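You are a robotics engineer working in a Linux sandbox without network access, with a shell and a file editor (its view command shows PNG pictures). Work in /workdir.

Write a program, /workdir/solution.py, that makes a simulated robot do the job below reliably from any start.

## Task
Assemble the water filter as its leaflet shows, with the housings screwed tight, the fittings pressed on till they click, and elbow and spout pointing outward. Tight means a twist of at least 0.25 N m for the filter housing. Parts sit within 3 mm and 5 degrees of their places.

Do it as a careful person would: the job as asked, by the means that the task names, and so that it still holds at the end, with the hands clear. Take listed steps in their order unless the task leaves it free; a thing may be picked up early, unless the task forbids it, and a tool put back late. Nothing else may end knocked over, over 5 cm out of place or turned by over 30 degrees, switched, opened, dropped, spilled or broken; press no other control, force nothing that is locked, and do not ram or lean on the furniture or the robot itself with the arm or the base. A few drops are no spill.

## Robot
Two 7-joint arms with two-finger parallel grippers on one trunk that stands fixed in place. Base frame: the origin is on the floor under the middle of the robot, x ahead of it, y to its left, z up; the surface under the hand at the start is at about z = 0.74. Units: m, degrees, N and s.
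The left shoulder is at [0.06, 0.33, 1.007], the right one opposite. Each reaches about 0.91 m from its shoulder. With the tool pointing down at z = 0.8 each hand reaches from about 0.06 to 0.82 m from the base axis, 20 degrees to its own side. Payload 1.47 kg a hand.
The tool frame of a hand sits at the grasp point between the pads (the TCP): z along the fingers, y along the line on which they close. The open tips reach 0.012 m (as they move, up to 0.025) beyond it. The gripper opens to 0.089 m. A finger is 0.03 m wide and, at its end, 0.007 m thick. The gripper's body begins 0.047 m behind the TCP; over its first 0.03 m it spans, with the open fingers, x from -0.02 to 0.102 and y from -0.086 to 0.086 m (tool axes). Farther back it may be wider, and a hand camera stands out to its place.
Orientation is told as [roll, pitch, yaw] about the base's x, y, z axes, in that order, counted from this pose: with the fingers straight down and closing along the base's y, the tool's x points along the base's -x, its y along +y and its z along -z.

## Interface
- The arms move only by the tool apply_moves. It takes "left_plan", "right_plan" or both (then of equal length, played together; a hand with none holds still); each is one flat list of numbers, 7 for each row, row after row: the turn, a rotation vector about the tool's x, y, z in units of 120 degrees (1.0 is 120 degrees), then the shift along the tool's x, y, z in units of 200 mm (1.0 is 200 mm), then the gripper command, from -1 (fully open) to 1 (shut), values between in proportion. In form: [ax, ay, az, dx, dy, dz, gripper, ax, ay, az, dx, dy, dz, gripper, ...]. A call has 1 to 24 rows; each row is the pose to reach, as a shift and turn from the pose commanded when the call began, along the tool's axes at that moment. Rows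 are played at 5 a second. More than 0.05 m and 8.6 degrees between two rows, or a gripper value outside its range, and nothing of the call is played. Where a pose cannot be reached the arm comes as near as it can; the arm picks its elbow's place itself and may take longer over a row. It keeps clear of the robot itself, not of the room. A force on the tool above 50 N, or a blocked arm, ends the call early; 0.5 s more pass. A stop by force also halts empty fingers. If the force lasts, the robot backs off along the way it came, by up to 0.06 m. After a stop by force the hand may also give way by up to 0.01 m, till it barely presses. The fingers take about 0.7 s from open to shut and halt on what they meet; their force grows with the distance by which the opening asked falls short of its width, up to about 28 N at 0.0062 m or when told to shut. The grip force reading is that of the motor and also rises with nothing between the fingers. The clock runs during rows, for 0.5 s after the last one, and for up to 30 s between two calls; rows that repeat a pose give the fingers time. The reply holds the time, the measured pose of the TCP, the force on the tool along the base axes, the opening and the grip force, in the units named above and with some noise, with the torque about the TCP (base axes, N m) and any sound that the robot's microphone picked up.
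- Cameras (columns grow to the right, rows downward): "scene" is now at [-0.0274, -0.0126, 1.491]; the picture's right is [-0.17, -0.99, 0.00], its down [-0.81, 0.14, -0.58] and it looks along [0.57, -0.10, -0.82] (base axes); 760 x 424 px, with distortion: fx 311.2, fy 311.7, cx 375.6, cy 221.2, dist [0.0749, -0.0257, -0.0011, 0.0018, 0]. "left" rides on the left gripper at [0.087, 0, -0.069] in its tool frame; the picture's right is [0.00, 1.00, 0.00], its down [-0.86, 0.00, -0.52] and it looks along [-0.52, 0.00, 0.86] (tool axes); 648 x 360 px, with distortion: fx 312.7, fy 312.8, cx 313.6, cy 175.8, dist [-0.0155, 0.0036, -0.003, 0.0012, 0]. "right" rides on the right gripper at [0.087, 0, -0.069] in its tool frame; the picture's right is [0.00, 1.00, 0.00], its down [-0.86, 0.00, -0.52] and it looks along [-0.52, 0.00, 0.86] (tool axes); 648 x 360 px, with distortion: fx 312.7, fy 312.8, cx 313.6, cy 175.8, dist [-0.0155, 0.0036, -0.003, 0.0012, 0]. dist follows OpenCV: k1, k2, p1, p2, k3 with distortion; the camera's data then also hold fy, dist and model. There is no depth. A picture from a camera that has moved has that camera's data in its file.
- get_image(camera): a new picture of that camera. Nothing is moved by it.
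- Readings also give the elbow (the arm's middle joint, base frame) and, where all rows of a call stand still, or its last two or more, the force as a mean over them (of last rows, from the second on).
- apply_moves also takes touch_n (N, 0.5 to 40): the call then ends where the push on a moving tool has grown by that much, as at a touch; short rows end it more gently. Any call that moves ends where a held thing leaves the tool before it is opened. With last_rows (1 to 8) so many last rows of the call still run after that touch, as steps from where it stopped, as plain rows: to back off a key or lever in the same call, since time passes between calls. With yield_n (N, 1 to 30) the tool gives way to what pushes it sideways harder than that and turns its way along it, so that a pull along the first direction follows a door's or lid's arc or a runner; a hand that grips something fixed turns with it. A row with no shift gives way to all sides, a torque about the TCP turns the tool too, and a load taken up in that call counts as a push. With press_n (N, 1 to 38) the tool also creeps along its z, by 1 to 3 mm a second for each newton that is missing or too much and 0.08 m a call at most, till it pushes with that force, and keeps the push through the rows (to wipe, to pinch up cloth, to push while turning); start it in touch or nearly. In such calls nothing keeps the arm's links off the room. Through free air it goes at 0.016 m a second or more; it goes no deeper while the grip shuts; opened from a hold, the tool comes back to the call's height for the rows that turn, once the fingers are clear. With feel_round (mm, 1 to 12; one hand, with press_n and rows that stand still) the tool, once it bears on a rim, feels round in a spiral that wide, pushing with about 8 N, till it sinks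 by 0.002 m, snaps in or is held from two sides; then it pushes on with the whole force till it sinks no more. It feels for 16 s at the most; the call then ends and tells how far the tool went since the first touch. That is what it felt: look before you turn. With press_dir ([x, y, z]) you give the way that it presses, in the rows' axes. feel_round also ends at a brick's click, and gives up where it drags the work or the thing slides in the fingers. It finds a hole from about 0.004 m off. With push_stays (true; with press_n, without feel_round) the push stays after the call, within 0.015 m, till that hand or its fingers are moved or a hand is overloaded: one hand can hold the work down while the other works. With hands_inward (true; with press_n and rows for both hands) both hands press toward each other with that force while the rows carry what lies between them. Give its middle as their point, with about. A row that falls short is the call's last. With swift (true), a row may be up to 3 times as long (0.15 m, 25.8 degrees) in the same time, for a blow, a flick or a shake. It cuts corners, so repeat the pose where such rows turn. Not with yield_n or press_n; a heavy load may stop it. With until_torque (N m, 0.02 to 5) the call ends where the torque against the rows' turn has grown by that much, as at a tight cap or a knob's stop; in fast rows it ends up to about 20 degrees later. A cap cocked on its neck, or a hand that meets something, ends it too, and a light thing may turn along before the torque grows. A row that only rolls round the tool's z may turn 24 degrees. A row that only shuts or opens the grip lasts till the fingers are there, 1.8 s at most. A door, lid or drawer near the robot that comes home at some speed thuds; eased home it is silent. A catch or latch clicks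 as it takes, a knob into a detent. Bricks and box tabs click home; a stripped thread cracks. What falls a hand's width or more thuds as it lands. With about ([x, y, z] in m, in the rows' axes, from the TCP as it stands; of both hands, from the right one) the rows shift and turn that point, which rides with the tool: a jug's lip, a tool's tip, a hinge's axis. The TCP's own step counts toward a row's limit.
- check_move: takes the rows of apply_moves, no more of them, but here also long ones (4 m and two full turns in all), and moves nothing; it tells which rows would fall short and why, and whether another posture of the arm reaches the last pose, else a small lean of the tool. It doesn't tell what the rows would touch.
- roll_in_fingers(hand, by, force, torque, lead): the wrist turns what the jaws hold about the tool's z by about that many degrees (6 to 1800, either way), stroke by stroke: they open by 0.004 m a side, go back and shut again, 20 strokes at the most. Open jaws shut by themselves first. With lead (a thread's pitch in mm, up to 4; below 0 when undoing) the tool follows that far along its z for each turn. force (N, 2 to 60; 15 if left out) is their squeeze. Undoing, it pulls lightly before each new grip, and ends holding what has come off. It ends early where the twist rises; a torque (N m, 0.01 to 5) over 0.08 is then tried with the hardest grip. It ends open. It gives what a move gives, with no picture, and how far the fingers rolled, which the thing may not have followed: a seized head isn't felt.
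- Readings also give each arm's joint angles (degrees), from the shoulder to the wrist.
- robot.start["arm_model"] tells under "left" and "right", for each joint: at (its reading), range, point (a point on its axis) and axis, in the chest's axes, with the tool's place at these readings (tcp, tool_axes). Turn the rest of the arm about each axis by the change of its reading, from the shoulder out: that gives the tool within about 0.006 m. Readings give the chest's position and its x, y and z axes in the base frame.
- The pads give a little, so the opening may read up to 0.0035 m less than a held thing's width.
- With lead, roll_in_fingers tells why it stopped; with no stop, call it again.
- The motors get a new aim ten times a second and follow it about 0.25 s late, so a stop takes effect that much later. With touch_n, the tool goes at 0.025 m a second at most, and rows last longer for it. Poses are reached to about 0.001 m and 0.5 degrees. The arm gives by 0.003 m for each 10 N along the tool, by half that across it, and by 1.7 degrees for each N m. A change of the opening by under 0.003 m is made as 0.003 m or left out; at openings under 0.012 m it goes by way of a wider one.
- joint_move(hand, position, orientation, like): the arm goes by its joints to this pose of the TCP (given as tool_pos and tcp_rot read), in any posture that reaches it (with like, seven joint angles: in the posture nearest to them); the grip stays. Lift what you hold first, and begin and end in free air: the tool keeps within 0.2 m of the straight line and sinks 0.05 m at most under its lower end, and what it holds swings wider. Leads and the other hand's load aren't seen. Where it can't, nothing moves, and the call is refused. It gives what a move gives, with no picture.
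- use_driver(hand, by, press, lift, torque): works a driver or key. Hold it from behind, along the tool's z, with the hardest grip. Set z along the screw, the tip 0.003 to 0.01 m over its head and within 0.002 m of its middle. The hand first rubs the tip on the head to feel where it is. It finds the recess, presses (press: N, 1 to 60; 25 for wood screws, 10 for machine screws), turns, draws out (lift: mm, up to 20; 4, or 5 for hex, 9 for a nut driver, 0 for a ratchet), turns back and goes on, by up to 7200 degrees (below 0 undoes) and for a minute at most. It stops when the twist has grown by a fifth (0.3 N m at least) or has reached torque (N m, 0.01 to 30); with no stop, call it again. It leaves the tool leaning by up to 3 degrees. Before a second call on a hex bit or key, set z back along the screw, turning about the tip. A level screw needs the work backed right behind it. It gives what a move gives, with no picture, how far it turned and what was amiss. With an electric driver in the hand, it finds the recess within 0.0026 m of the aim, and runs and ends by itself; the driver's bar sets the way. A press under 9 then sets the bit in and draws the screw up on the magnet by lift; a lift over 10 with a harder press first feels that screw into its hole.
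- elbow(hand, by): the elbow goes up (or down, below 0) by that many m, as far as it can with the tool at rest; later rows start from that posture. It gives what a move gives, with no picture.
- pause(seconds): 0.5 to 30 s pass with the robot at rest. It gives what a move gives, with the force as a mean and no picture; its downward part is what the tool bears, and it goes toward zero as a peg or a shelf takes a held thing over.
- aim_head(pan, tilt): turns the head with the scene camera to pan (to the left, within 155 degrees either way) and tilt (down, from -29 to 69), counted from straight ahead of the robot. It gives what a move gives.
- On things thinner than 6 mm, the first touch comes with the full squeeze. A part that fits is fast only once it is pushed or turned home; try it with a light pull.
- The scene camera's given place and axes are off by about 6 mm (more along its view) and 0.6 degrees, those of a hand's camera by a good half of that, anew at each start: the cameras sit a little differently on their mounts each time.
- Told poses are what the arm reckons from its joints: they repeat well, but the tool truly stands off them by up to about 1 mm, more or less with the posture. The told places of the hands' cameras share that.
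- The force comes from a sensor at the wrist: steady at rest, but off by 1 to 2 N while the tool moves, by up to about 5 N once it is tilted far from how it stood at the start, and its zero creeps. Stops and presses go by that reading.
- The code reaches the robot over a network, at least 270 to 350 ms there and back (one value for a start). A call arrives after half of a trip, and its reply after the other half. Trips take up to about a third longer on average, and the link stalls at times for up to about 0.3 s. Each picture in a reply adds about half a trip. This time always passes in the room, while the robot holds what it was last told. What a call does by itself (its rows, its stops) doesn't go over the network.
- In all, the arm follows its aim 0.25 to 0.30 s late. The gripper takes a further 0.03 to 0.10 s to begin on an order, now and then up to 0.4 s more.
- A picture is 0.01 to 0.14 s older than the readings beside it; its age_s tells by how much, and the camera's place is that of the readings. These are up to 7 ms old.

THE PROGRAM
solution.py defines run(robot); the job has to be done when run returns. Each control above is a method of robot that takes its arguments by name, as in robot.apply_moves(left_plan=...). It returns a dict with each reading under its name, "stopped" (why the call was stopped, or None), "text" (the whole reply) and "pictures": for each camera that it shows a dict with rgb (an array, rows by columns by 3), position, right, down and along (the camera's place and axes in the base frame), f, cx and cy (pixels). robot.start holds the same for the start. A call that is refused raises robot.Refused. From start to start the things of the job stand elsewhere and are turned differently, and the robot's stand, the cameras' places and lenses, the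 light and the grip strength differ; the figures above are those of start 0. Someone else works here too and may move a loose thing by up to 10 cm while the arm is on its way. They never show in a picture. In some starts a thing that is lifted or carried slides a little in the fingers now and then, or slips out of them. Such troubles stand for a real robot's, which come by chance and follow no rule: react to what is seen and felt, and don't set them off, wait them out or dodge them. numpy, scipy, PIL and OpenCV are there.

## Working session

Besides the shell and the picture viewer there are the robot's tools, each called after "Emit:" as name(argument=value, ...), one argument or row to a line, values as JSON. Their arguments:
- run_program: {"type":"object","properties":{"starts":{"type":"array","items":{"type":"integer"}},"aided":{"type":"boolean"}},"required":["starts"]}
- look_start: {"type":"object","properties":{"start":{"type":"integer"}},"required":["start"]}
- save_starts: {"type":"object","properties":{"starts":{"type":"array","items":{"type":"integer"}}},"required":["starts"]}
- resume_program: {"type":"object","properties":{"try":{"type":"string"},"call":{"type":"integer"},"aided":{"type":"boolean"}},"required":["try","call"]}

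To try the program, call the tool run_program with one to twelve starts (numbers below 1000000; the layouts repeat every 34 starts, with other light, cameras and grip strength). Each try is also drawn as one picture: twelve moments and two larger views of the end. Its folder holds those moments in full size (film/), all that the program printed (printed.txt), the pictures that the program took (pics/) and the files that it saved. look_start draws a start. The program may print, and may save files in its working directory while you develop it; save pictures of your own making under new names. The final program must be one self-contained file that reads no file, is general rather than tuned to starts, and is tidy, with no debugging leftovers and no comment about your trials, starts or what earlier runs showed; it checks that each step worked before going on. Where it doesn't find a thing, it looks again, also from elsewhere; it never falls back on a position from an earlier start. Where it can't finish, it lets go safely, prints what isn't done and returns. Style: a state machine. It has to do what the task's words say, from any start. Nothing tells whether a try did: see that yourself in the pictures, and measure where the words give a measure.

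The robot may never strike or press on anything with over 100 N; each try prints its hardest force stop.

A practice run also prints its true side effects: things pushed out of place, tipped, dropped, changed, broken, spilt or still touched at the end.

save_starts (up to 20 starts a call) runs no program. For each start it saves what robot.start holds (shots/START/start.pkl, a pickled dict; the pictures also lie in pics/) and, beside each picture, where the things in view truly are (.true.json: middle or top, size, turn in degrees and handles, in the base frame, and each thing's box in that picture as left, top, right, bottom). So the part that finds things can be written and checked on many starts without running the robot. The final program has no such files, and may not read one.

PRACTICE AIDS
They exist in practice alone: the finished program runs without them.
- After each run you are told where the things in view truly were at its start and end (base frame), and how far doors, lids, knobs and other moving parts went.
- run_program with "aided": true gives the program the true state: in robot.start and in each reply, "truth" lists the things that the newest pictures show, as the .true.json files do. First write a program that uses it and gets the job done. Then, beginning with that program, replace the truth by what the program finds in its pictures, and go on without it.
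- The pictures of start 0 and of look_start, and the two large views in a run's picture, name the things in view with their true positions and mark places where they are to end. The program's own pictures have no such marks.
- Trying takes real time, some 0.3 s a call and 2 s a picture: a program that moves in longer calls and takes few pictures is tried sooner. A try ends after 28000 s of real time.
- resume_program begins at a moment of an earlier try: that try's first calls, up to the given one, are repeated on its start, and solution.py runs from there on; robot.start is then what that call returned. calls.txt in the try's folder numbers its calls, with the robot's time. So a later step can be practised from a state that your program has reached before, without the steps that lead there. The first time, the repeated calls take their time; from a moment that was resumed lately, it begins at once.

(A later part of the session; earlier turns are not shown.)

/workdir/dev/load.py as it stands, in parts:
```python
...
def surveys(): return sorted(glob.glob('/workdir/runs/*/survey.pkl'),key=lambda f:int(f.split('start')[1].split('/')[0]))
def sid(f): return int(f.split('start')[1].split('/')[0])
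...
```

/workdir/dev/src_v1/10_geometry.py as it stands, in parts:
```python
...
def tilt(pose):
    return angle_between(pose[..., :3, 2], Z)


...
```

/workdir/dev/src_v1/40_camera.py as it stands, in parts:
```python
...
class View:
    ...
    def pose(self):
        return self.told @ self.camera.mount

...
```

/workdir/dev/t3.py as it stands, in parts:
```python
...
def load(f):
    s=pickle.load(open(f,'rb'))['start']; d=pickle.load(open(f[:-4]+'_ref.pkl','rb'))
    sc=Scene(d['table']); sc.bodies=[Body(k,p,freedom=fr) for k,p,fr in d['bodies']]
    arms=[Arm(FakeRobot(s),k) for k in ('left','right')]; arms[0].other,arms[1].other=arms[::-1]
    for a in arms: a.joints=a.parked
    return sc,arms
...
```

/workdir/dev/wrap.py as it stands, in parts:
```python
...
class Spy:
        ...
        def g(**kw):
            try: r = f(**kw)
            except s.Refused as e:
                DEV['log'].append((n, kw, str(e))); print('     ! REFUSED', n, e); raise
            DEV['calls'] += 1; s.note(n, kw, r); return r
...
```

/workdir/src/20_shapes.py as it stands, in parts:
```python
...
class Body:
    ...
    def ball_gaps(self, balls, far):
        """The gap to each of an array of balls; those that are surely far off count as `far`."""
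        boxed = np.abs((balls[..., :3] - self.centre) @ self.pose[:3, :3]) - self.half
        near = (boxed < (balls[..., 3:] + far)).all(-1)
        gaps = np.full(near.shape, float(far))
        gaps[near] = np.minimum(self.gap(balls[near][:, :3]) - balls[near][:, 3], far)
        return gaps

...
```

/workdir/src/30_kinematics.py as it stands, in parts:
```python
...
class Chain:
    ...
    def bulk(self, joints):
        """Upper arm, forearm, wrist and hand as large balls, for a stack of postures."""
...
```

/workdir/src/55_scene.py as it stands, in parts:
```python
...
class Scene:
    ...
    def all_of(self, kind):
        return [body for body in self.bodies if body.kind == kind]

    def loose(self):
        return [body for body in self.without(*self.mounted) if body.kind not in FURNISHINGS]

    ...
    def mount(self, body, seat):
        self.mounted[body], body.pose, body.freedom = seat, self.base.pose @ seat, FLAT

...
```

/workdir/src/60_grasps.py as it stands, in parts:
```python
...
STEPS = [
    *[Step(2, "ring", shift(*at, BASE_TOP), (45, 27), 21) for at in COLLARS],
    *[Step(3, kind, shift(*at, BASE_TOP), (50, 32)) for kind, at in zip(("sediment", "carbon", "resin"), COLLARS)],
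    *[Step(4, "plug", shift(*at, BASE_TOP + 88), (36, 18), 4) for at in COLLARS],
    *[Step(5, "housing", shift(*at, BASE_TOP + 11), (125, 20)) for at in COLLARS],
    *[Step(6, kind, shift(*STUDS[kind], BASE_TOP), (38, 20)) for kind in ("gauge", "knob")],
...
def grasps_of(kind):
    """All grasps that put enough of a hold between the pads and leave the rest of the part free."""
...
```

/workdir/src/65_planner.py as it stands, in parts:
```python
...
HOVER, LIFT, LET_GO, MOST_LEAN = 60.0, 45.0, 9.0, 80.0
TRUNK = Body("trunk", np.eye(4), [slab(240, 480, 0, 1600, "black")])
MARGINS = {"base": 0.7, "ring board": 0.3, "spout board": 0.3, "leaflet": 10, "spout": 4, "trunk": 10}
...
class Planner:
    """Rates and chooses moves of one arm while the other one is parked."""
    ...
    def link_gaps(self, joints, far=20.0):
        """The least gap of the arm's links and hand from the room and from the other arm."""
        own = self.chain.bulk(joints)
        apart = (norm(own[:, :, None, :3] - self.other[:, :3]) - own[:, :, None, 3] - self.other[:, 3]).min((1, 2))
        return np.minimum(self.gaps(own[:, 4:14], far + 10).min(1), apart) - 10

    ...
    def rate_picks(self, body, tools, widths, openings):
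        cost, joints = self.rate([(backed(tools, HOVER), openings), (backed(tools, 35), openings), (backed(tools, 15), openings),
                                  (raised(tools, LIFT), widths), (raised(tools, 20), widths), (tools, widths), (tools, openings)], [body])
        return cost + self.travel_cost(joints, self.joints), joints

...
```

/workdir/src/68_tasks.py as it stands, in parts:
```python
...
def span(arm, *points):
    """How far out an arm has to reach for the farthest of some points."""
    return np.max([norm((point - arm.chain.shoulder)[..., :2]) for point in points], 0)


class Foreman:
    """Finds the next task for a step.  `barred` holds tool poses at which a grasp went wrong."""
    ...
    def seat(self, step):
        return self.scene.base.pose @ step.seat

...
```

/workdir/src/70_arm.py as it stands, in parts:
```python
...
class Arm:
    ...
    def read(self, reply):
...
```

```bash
    before, c = body.pose, body.centre; s = old(body, *a, **k); LAST.update(support=s, before=before, after=body.pose, shift=body.centre - c); return s
@_patch(None, 'sighting')
def _(old, *a, **k):
    o = old(*a, **k); LAST['match'] = o.match; return o
def _true(body):
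    names = {'base': 'base', 'knob': 'knob', 'gauge': 'gauge'}
    c = [t for t in DEV['truth'] or [] if body.kind in t['name'] and 'centre' in t and not (body.kind != 'plug' and 'plug' in t['name'])]
    if not c: return ''
    t = min(c, key=lambda t: norm(1000 * np.array(t['centre']) - body.centre))
    return 'truth-est %s tilt %s/%.0f' % (1000 * np.array(t['centre']) - body.centre, t['tilt'], tilt(body.pose))
@_patch(Scene, 'confirm')
def _(old, scene, body, view):
    r = old(scene, body, view)
    print('     confirm', body.kind, r, 'sup %.2f match %.2f' % (LAST['support'], LAST['match']), LAST['shift'], rotation_vector(LAST['after'] @ inverse(LAST['before'])), _true(body)); return r
@_patch(Scene, 'sight_base')
def _(old, scene, view, seat, *but):
    r = old(scene, view, seat, *but)
    print('     base sup %.2f' % LAST['support'], ((LAST['after'] - LAST['before']) @ seat)[:3, 3], np.round(rotation_vector(LAST['after'] @ inverse(LAST['before'])), 2).tolist()); return r
@_patch(Scene, 'sight_held')
def _(old, scene, view, grip):
    r = old(scene, view, grip); R = grip[:3, :3]
    print('     held sup %.2f' % LAST['support'], 'tool', LAST['shift'] @ R, rotation_vector(LAST['after'] @ inverse(LAST['before'])) @ R, 'log', view.number, _true(scene.held)); return r
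@_patch(Scene, 'find')
def _(old, scene, kind, views):
    r = old(scene, kind, views)
    if not r or DEV['snaps'][-1][0] != 'survey': print('     find', kind, r, scene.bodies[-1].centre if r else scene.hints[kind], _true(scene.bodies[-1]) if r else '')
    return r
@_patch(Arm, 'follow')
def _(old, arm, poses, **o):
    p = arm.pose; r = old(arm, poses, **o)
    if 'until_torque' in o or 'press_n' in o: print('     %s' % {k: v for k, v in o.items() if k != 'press_dir'}, 'turned %.0f' % (90 - heading(arm.pose @ inverse(p) @ turn(Z, 90))), 'moved', arm.pose[:3, 3] - p[:3, 3], 'F', arm.force, 'Tz %.2f' % arm.torque[2], 'w %.1f' % arm.width)
    return r
@_patch(Planner, 'route')
def _(old, planner, goal, spheres, room):
    r = old(planner, goal, spheres, room)
    if r is None or len(r) > 1: print('     route room', room, None if r is None else len(r))
    return r
def run(robot):
    t0 = time.time(); spy = Spy(robot)
    try:
        if 'RESUME' in globals():
            name, data = RESUME; job = unsnap(zlib.decompress(base64.b64decode(data)), spy); DEV['calls'] = RESUME_CALL
            for arm in job.arms:
                if arm.side + '_tcp_rot' in robot.start: arm.read(robot.start)
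        else:
            name, job = 'survey', Job(spy)
            job.lenses = {k: {a: b for a, b in p.items() if a != 'rgb'} for k, p in robot.start['pictures'].items()}
            for v, a in zip(job.views, job.arms): v.number, v.side = 0, a.side
        if 'TWEAK' in globals(): TWEAK(job)
        job.run(getattr(job, name))
    except Exception: traceback.print_exc(file=sys.stdout)
    finally:
        pickle.dump(DEV, open('dev.pkl', 'wb')); print('real %.0f s, sim %.0f s' % (time.time() - t0, DEV['t']), DEV['log'][-1][2].get('hardest press of base, trunk or arm so far') if isinstance(DEV['log'][-1][2], dict) else '')
E
cat > dev/build.sh <<'E'
#!/bin/bash
# build.sh [final | extra files...]
cd /workdir
if [ "$1" = final ]; then cat src/[0-9]*.py > solution.py; else cat src/[0-9]*.py dev/wrap.py "$@" > solution.py; fi
python -c "compile(open('solution.py').read(),'solution.py','exec')" && wc -l solution.py
E
chmod +x dev/build.sh
cat > dev/t3.py <<'E'
# offline feasibility on the surveyed layouts
exec(open('/workdir/dev/load.py').read())
class FakeRobot:
    def __init__(s,start): s.start=start
def load(f):
    s=pickle.load(open(f,'rb'))['start']; d=pickle.load(open(f[:-4]+'_ref.pkl','rb'))
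    sc=Scene(d['table']); sc.bodies=[Body(k,p,freedom=fr) for k,p,fr in d['bodies']]
    arms=[Arm(FakeRobot(s),k) for k in ('left','right')]; arms[0].other,arms[1].other=arms[::-1]
    for a in arms: a.joints=a.parked
    return sc,arms
def dry(sc,arms):
    F=Foreman(sc,arms); out=[]; todo=list(STEPS)
    def go(a,q,load=None):
        if np.abs(a.other.joints-a.other.parked).max()>25 and q is not a.parked: go(a.other,a.other.parked)
        sp=hand_balls(40) if load is None else np.vstack([hand_balls(40),load])
        for room in (35,20,8):
            r=Planner(sc,a).route(q,sp,room)
            if r is not None: break
        if r is None: out.append('NOROUTE')
        elif room<35: out.append('room%d'%room)
        elif len(r)>1: out.append('+'*(len(r)-1))
        a.joints=q
    while todo:
        t=time.time()
        st=max([s for s in todo if s.stage==todo[0].stage],key=lambda s:min(span(a,F.seat(s)[:3,3]) for a in arms))
        k=F.task_for(st)
        if not k:
            out.append(st.kind[:4]+':XXX'); todo.remove(st); b=[b for b in sc.loose() if b.kind==st.kind][0]; sc.mount(b,st.seat); continue
        p=k.plan; txt='%s%s:%s%.1f/%d/%d'%('' if k.step else '>>',k.body.kind[:4],k.arm.side[0],p.cost,180-tilt(p.pick.tool),180-tilt(p.place.tool))
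        dt=time.time()-t
        go(k.arm,p.pick.joints); k.arm.joints=k.arm.chain.descend(raised(p.pick.tool,LIFT)[None],p.pick.joints)[0][0]
        sc.held=k.body; go(k.arm,p.place.joints,load_balls(k.body.kind,inverse(p.grasp.tool))); sc.held=None
        k.arm.joints=k.arm.chain.descend(backed(p.place.tool,HOVER)[None],p.place.joints)[0][0]
        k.body.pose=k.goal
        if k.step:
            sc.mount(k.body,st.seat); todo.remove(st)
            if st.kind=='housing':
                s=min((Planner(sc,a).best_strokes(k.body) for a in arms),key=lambda s:s.cost)
                txt+='[%.1f/%d/%d]'%(s.cost,180-tilt(s.tool),s.angle) if s.angle else '[XXX]'
        else: txt+='^%d'%tilt(k.goal)
        out.append(txt+('(%.0fs)'%dt if dt>4 else ''))
    return out
if __name__=='__main__' and sys.argv[0].endswith('t3.py'):
  for f in surveys()[int(sys.argv[1])::2]:
    if len(sys.argv)>2 and str(sid(f)) not in sys.argv[2:]: continue
    sc,arms=load(f); t0=time.time()
    print(sid(f),' '.join(dry(sc,arms)),'%.0fs'%(time.time()-t0),flush=True)
E
export OMP_NUM_THREADS=1 OPENBLAS_NUM_THREADS=1; dev/build.sh; (timeout 550 python dev/t3.py 0 > /tmp/a0 2>&1 & timeout 550 python dev/t3.py 1 > /tmp/a1 2>&1; wait); cat /tmp/a0 /tmp/a1
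```

```text
2270 solution.py
34 NOROUTE + ring:r3.4/0/0 NOROUTE NOROUTE NOROUTE ring:l3.9/0/0 room20 >>plug:l2.1/0/0^0 + >>resi:l2.0/30/30^0(5s) NOROUTE NOROUTE >>ring:r3.9/0/0^0 NOROUTE NOROUTE room8 ring:l3.1/0/0 NOROUTE NOROUTE + resi:r2.0/30/30 room8 room8 room8 carb:l0.9/0/0 + room20 sedi:l1.2/14/14 + + plug:l1.9/0/0 + plug:l2.0/0/0 plug:XXX room8 + hous:l4.0/28/59[1.1/0/180] room8 NOROUTE room8 hous:r4.0/44/45[1.1/0/180] + ++ hous:r6.3/21/74[3.7/11/90] room8 room20 knob:r3.9/14/14 gaug:r2.1/14/14 + spou:r1.2/0/0(7s) + + >>elbo:r12.6/45/45^0(4s) + elbo:r3.6/30/30 70s
36 NOROUTE >>ring:l3.9/0/0^0 + + >>ring:l3.7/0/0^0 + >>carb:l1.0/14/14^0 + >>carb:l0.7/0/0^0 >>carb:l0.6/0/0^0 >>carb:l0.6/0/0^0 ring:XXX + + ring:l3.1/0/0 + >>carb:l0.7/0/0^0 >>carb:l0.6/0/0^0 >>carb:l0.6/0/0^0 >>carb:l0.6/0/0^0 >>carb:l0.6/0/0^0 >>carb:l0.6/0/0^0 ring:XXX + + resi:l2.4/14/14 + + carb:l0.8/0/0 + + sedi:l1.0/14/14 + + >>plug:l2.0/0/0^0(49s) + >>plug:l2.0/0/0^0(49s) >>plug:l1.8/0/0^0(55s) >>plug:l1.8/0/0^0(54s) >>plug:l1.8/0/0^0(55s) >>plug:l1.8/0/0^0(50s) plug:XXX + plug:l4.0/0/0 + plug:l2.0/0/0 NOROUTE NOROUTE room20 hous:r4.8/44/45[6.1/24/60] + + hous:r5.4/27/59[1.6/0/180] ++ >>gaug:r1.4/0/0^0(4s) hous:XXX + ++ knob:r2.8/14/14 + + gaug:r1.5/0/0 ++ + spou:r2.4/29/30 elbo:XXX 360s
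38 NOROUTE + ring:l3.5/0/0 + ring:l7.2/0/0 + + ring:l3.5/0/0 + carb:l4.4/18/60 room20 ++ resi:l1.3/14/14 + + sedi:l0.7/0/0 + + plug:l4.6/0/0 + room20 >>plug:l3.6/39/0^0(8s) NOROUTE NOROUTE + plug:r2.6/0/0 NOROUTE + + plug:l2.1/0/0 NOROUTE NOROUTE ++ hous:r3.9/43/45[1.9/0/180] + + hous:r1.3/14/14[1.1/0/180] + + hous:r5.0/14/75[1.1/0/180] room8 knob:r2.0/0/0 + room20 gaug:r1.5/0/0 ++ spou:r1.2/0/0 elbo:XXX 17s
40 NOROUTE + ring:l3.4/0/0 + ring:l7.1/0/0 + ring:l3.5/0/0 + carb:l1.2/14/14 + ++ resi:l1.0/14/14 + sedi:l0.8/0/0 + + plug:l4.1/0/0 NOROUTE NOROUTE ++ >>plug:r11.7/14/14^0(12s) + plug:r2.0/0/0 NOROUTE NOROUTE + plug:l4.7/39/0 NOROUTE room8 + hous:r4.9/8/75[1.6/0/180] room8 NOROUTE >>hous:r11.4/19/74^0(8s) ++ room20 hous:r1.3/14/14[1.1/0/180] hous:XXX room8 room8 knob:r2.7/14/14 room20 ++ gaug:r1.4/0/0 ++ spou:r1.2/1/0 ++ +++ >>elbo:r7.7/41/30^0 NOROUTE NOROUTE elbo:l1.9/14/14 40s
42 NOROUTE + ring:l3.4/0/0 + ring:l3.4/0/0 + ring:l3.4/0/0 + carb:l1.1/14/14 + resi:l1.4/14/14 + + sedi:l0.8/0/0 + + plug:l1.9/0/0 + plug:l4.8/0/0 + + >>plug:l6.7/10/30^0(5s) + plug:l2.0/0/0 NOROUTE NOROUTE + hous:r1.3/14/14[1.1/0/180] + + hous:r4.7/10/74[1.1/0/180] ++ ++ hous:r6.1/21/74[1.1/0/180] NOROUTE room8 knob:r1.9/0/0 room8 room20 gaug:r1.5/0/0 +++ spou:r1.1/1/0 elbo:XXX 18s
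35 NOROUTE + ring:r3.4/0/0 NOROUTE NOROUTE + ring:l3.5/0/0 room20 + ring:l4.1/0/0 NOROUTE NOROUTE room20 carb:r1.2/14/14 NOROUTE NOROUTE + resi:l1.2/14/14 + sedi:l1.0/14/14 + + plug:l2.1/0/0 + plug:l2.1/0/0 + room20 >>plug:l3.1/0/41^42(25s) NOROUTE NOROUTE room20 plug:r3.3/41/0 + room20 hous:r5.8/15/75[1.1/0/180] room20 +++ hous:r7.0/22/74[1.1/0/180] NOROUTE NOROUTE >>hous:r7.0/30/0^89(4s) NOROUTE hous:r4.9/14/75[1.1/0/180] NOROUTE NOROUTE knob:r4.2/14/14(4s) + room8 gaug:r1.7/0/0 ++ + spou:r2.1/14/14(7s) elbo:XXX 64s
37 NOROUTE room8 ring:l3.9/0/0 room20 room8 ring:l3.8/0/0 NOROUTE room8 >>resi:l1.4/14/14^0 NOROUTE room8 + >>hous:r4.4/40/45^0 NOROUTE room8 + >>plug:l2.1/0/0^0 ring:XXX + + sedi:l0.7/0/0 room20 room8 carb:l1.2/14/14 ++ ++ resi:l2.1/30/30 + + plug:l2.0/0/0 plug:XXX plug:XXX NOROUTE room8 + hous:r1.1/0/0[1.1/0/180] + NOROUTE >>hous:r9.2/31/74^0(11s) + + hous:r1.3/14/14[2.9/11/150] room8 room8 >>hous:r13.5/47/59^0(10s) + + hous:r2.0/30/30[8.5/24/45] NOROUTE NOROUTE gaug:r3.3/30/30 NOROUTE NOROUTE NOROUTE knob:l2.6/14/14 elbo:XXX NOROUTE + room20 spou:r2.0/29/30 102s
39 NOROUTE room8 ring:r3.4/0/0 room20 room20 ring:r3.3/0/0 + >>hous:r5.0/13/74^0 NOROUTE NOROUTE room20 >>resi:l0.9/0/0^0 ring:XXX + sedi:l0.7/0/0 NOROUTE NOROUTE carb:l1.3/14/14 NOROUTE NOROUTE room8 resi:r1.3/14/14 NOROUTE NOROUTE + plug:l2.1/0/0 NOROUTE NOROUTE + plug:r2.3/0/0 NOROUTE room8 >>plug:l2.0/0/0^0(8s) NOROUTE NOROUTE + plug:r2.1/0/0 room20 ++ hous:r1.3/14/14[1.1/0/180] + + hous:r1.2/14/14[1.1/0/180] + + hous:r6.4/17/74[1.1/0/180] NOROUTE NOROUTE gaug:r6.7/59/59(7s) NOROUTE room8 knob:r4.4/14/14(5s) NOROUTE NOROUTE room8 >>elbo:l4.3/5/0^89 NOROUTE room20 >>elbo:l7.1/59/30^0 + room8 elbo:l2.3/14/14 NOROUTE NOROUTE spou:r1.0/0/0 40s
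41 NOROUTE + ring:r3.4/0/0 NOROUTE NOROUTE room20 ring:l3.5/0/0 room20 room8 ring:l3.5/0/0 ++ sedi:l0.9/0/0 + carb:l0.7/0/0 + room20 resi:l1.2/14/14 + + plug:l3.4/0/0 + plug:l2.3/0/0 plug:XXX NOROUTE room8 + hous:r1.0/0/0[1.1/0/180] + ++ hous:r5.1/17/75[1.1/0/180] ++++ room20 hous:r6.5/20/75[3.7/11/90] + NOROUTE gaug:r2.0/0/0 room8 NOROUTE knob:r2.5/14/14 elbo:XXX ++ ++ spou:r2.1/29/30 49s
43 NOROUTE + ring:l3.4/0/0 + + ring:l5.0/0/0 + + ring:l3.4/0/0 + carb:l1.1/14/14 ++ ++ resi:l4.3/44/45 + + sedi:l0.8/0/0 + + plug:l2.4/0/0 NOROUTE NOROUTE + plug:r2.1/0/0 NOROUTE room8 + plug:l2.1/0/0 NOROUTE room8 room20 hous:r6.2/15/74[1.1/0/180] NOROUTE + hous:r6.4/16/75[1.1/0/180] room8 room20 hous:r6.1/23/59[1.1/0/180] NOROUTE knob:r2.9/14/14 room20 room8 gaug:r1.5/14/14 room20 spou:r1.2/0/0 + NOROUTE >>elbo:r8.6/31/59^0 NOROUTE NOROUTE room8 elbo:l2.9/14/14 19s
45 NOROUTE + ring:r3.5/0/0 NOROUTE NOROUTE >>plug:l7.8/29/30^0(5s) + + >>carb:l3.3/45/45^0(10s) NOROUTE + >>hous:r5.3/32/59^0 NOROUTE NOROUTE >>plug:l7.4/14/14^0 ring:XXX ring:XXX + + sedi:l0.8/0/0 NOROUTE NOROUTE carb:l1.2/0/0 room8 room8 resi:l5.0/16/74(4s) + + plug:l2.8/0/0 + + plug:l2.7/0/0 plug:XXX NOROUTE NOROUTE room8 hous:r1.4/14/14[1.1/0/180] + hous:r2.5/30/30[2.9/11/150] NOROUTE NOROUTE hous:r6.0/31/59[9.6/24/30] room20 NOROUTE gaug:r1.7/14/14 room8 NOROUTE knob:r3.5/30/30 elbo:XXX spou:XXX 83s
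```

```bash
cd /workdir && cat > /tmp/d.py <<'E'
exec(open('/workdir/dev/t3.py').read())
sc,arms=load(surveys()[0])
for a in arms:
    P=Planner(sc,a); own=a.chain.bulk(a.parked)
    print(a.parked); print(np.c_[own[0],TRUNK.ball_gaps(own,100)[0]]); print(P.link_gaps(a.parked[None],35))
    print(a.chain.points)
E
python /tmp/d.py | head -60; ls runs/015_start34 runs/015_start34/film
```

```text
[-10.8 -48.7   0.  128.5  -0.  100.2  99.2]
[[  14.3  321.2 1065.1   68.    13.2]
 [ -31.2  312.5 1123.4   68.     4.5]
 [ -76.7  303.8 1181.6   68.    -4.2]
 [-122.2  295.1 1239.8   68.   -12.9]
 [ -93.6  300.6 1271.3   62.    -1.4]
 [ -65.   306.  1302.8   62.     4. ]
 [ -36.4  311.5 1334.3   62.     9.5]
 [  10.   320.4 1342.8   50.    30.4]
 [  56.3  329.2 1351.3   50.    39.2]
 [ 102.7  338.1 1359.8   50.    48.1]
 [ 149.   347.  1368.3   50.    60.8]
 [ 195.4  355.8 1376.8   50.    88.2]
 [ 232.7  362.9 1376.9   52.   100. ]
 [ 270.   370.  1377.    52.   100. ]
 [ 266.6  379.4 1301.3   95.   100. ]
 [ 263.2  388.8 1225.7   95.   100. ]
 [ 259.7  398.2 1150.    95.   100. ]]
[-21.4]
[[  59.9  329.9 1006.9]
 [  59.9  329.9 1006.9]
 [  38.   341.3 1298.9]
 [  83.2  315.  1303.3]
 [ 385.6  139.7 1270.1]
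 [ 385.6  139.7 1270.1]
 [ 451.4  101.6 1173.1]]
[-10.8 -48.8   0.  128.5   0.  100.2  99.2]
[[  14.5 -321.4 1065.1   68.    13.4]
 [ -31.  -312.7 1123.2   68.     4.7]
 [ -76.6 -304.1 1181.4   68.    -3.9]
 [-122.2 -295.4 1239.6   68.   -12.6]
 [ -93.6 -300.8 1271.1   62.    -1.2]
 [ -65.  -306.2 1302.6   62.     4.2]
 [ -36.4 -311.7 1334.2   62.     9.7]
 [   9.9 -320.5 1342.7   50.    30.5]
 [  56.2 -329.3 1351.2   50.    39.3]
 [ 102.6 -338.1 1359.7   50.    48.1]
 [ 148.9 -347.  1368.3   50.    60.8]
 [ 195.3 -355.8 1376.8   50.    88.1]
 [ 232.6 -362.9 1376.9   52.   100. ]
 [ 270.  -370.  1377.    52.   100. ]
 [ 266.6 -379.4 1301.3   95.   100. ]
 [ 263.2 -388.8 1225.7   95.   100. ]
 [ 259.7 -398.2 1150.    95.   100. ]]
[-21.2]
[[  60.1 -330.1 1006.9]
 [  60.1 -330.1 1006.9]
 [  -8.9 -537.5 1202. ]
 [  31.1 -522.2 1232.4]
 [ 309.2 -331.8 1330.8]
 [ 309.2 -331.8 1330.8]
 [ 366.7 -282.3 1233.7]]
runs/015_start34:
calls.txt
film
film.png
pics
printed.txt
solution.py
survey.pkl
survey_cal.pkl
survey_found.pkl
survey_ref.pkl

runs/015_start34/film:
00_0s.png
01_6s.png
02_6s.png
03_13s.png
04_19s.png
05_19s.png
06_28s.png
07_28s.png
08_35s.png
09_41s.png
10_41s.png
11_41s.png
```

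View /workdir/runs/015_start34/film.png

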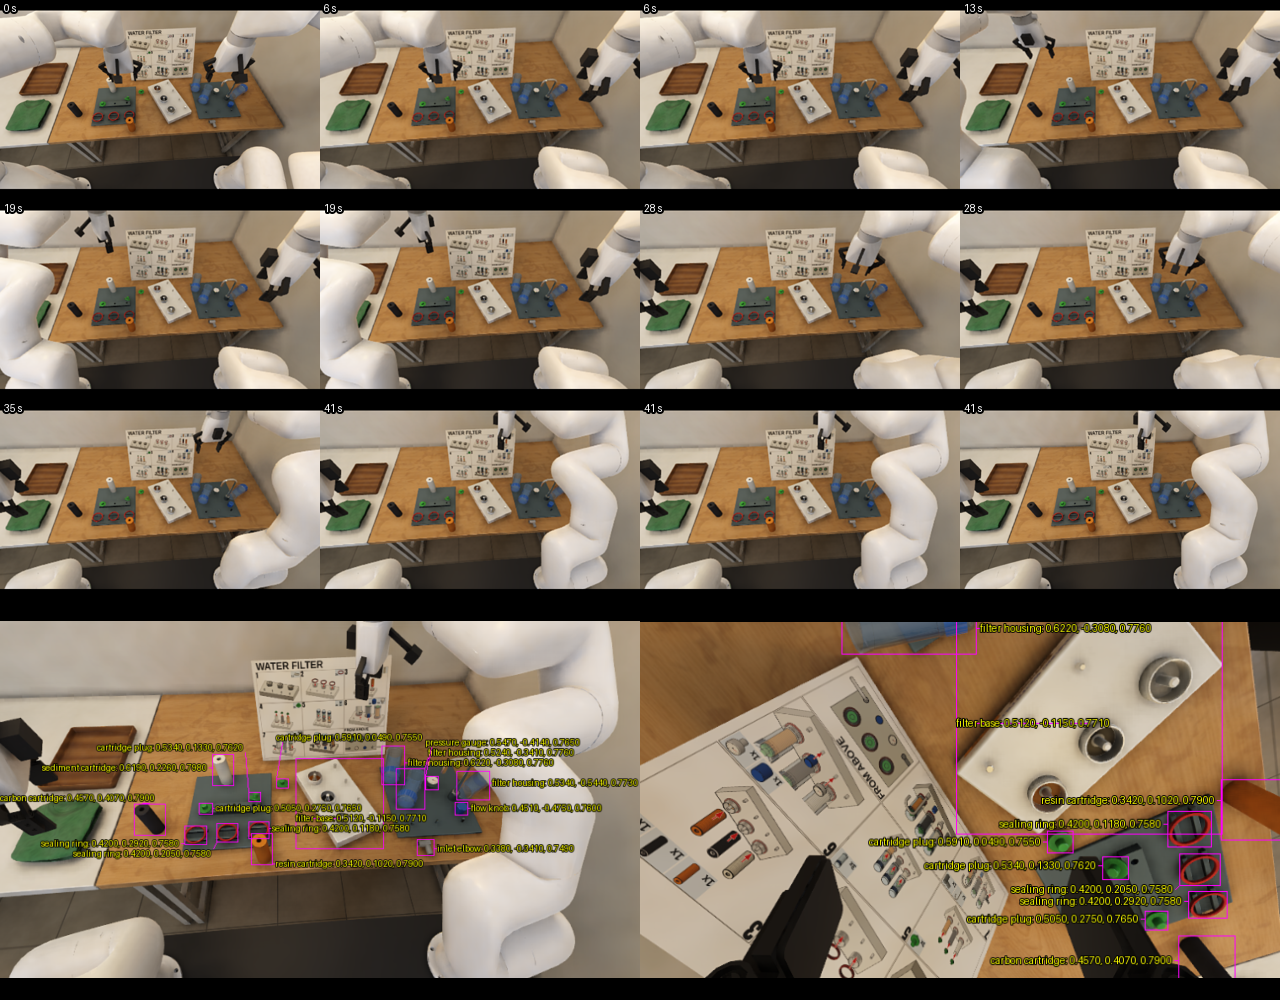

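```bash
cd /workdir && sed -i 's/TRUNK = Body("trunk", np.eye(4), \[slab(240, 480, 0, 1600, "black")\])/TRUNK = Body("trunk", np.eye(4), [slab(240, 480, 0, 1080, "black"), slab(200, 200, 1080, 1600, "black")])/' src/65_planner.py && cat > /tmp/d.py <<'E'
exec(open('/workdir/dev/t3.py').read())
import cProfile
for f in surveys():
    sc,arms=load(f); F=Foreman(sc,arms)
    for st in STEPS:
        if st.kind!='elbow' and st.stage<7:
            b=[b for b in sc.loose() if b.kind==st.kind][0]; sc.mount(b,st.seat)
    b=sc.all_of('elbow')[0]; st=STEPS[-2]
    print(sid(f),b.centre,tilt(b.pose),'up',b.pose[2,:3],'spans',[span(a,b.centre).round() for a in arms],'seat',F.seat(st)[:3,3],[span(a,F.seat(st)[:3,3]).round() for a in arms])
    G=grasps_of('elbow'); T=np.array([b.pose@g.tool for g in G]); ok=(T[:,2,2]<-0.4)&(np.abs(T[:,2,1])<0.55)
    for a in arms:
        P=Planner(sc,a); idx=np.flatnonzero(ok)
        c,j=P.rate_picks(b,T[idx],np.array([G[i].width for i in idx]),np.array([G[i].opening for i in idx]))
        d={}
        for i,cc in zip(idx,c):
            if np.isfinite(cc):
                k=(int(G[i].width),int(round(180-tilt(G[i].tool)))); d[k]=min(d.get(k,99),round(cc,1))
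        print('   ',a.side,len(idx),{k:float(v) for k,v in d.items()})
E
python /tmp/d.py
```

```text
34 [ 337.9 -340.7  749.7] 90.17732313778038 up [-0.1 -1.  -0. ] spans [np.float64(726.0), np.float64(278.0)] seat [ 432.7 -201.5  776. ] [np.float64(649.0), np.float64(394.0)]
    left 720 {}
    right 720 {(44, 135): 3.5, (44, 120): 3.5, (44, 105): 6.3, (44, 90): 8.5, (44, 75): 4.5, (44, 60): 2.4, (44, 45): 4.7}
35 [ 451.  -462.5  757. ] 87.83666399652624 up [-0.1 -1.   0. ] spans [np.float64(884.0), np.float64(413.0)] seat [ 674.4 -146.2  776. ] [np.float64(778.0), np.float64(641.0)]
    left 720 {}
    right 720 {(44, 120): 0.2, (44, 105): 1.9, (44, 90): 3.5, (44, 75): 0.8, (44, 135): 1.5, (44, 150): 3.6}
36 [ 838.5 -122.2  748.9] 89.78122375437765 up [-0.1 -1.   0. ] spans [np.float64(900.0), np.float64(806.0)] seat [564.9 -40.6 776. ] [np.float64(626.0), np.float64(582.0)]
    left 720 {}
    right 720 {}
37 [ 582.8 -456.6  749.9] 88.30370995904194 up [-0.1 -1.   0. ] spans [np.float64(945.0), np.float64(538.0)] seat [595.8  68.2 776. ] [np.float64(597.0), np.float64(668.0)]
    left 720 {}
    right 720 {(44, 120): 1.1, (44, 105): 0.9, (44, 90): 0.7, (44, 75): 2.4, (44, 60): 1.9, (44, 135): 1.4}
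38 [ 815.3 -413.   749. ] 93.20920295323599 up [-0.  -1.  -0.1] spans [np.float64(1060.0), np.float64(760.0)] seat [587.3 125.8 776. ] [np.float64(566.0), np.float64(697.0)]
    left 720 {}
    right 720 {}
39 [ 385.8 -159.8  749.6] 88.16076289132133 up [-0.1 -1.   0. ] spans [np.float64(588.0), np.float64(367.0)] seat [458.  -80.4 776. ] [np.float64(572.0), np.float64(470.0)]
    left 720 {(44, 90): 0.9, (44, 75): 3.0}
    right 720 {(44, 90): 0.8, (44, 75): 1.1, (44, 60): 1.1, (44, 45): 1.2}
40 [ 462.8 -188.1  752. ] 69.8749650704406 up [-0.3 -0.9  0.3] spans [np.float64(656.0), np.float64(427.0)] seat [576.6 113.7 776. ] [np.float64(560.0), np.float64(681.0)]
    left 640 {(44, 90): 2.6, (44, 75): 2.1}
    right 640 {(44, 105): 4.9, (44, 60): 1.1, (44, 75): 7.4}
41 [ 391.4 -146.9  750. ] 87.81952227946812 up [-0.1 -1.   0. ] spans [np.float64(581.0), np.float64(379.0)] seat [632.5  18.9 776. ] [np.float64(652.0), np.float64(670.0)]
    left 720 {(44, 105): 1.0, (44, 90): 0.8}
    right 720 {(44, 120): 1.0, (44, 105): 0.9, (44, 90): 0.7, (44, 135): 1.5}
42 [ 435.2 -134.5  749.2] 91.44546766449841 up [-0.1 -1.  -0. ] spans [np.float64(597.0), np.float64(423.0)] seat [511.7 110.7 776. ] [np.float64(502.0), np.float64(631.0)]
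    left 720 {(44, 105): 1.1, (44, 90): 0.9, (44, 75): 1.2}
    right 720 {(44, 75): 1.2, (44, 90): 1.3}
43 [ 431.9 -421.5  750.1] 91.53466114182368 up [-0.1 -1.  -0. ] spans [np.float64(838.0), np.float64(383.0)] seat [546.2 103.7 776. ] [np.float64(536.0), np.float64(651.0)]
    left 720 {}
    right 720 {(44, 120): 1.6, (44, 105): 2.2, (44, 90): 0.7, (44, 75): 0.8, (44, 60): 1.2}
44 [ 415.  -509.9  749.5] 89.21311083696389 up [-0.1 -1.   0. ] spans [np.float64(912.0), np.float64(398.0)] seat [632.8  47.5 776. ] [np.float64(639.0), np.float64(686.0)]
    left 720 {}
    right 720 {(44, 90): 2.1, (44, 75): 1.1, (44, 120): 4.0, (44, 135): 5.7, (44, 150): 4.4}
45 [ 466.4 -621.   749.3] 89.30602791309153 up [-0.1  1.   0. ] spans [np.float64(1034.0), np.float64(500.0)] seat [530.1 -71.9 776. ] [np.float64(619.0), np.float64(536.0)]
    left 720 {}
    right 720 {(44, 60): 1.4, (44, 75): 1.2, (44, 90): 1.0, (44, 135): 3.1, (44, 150): 2.9}
```

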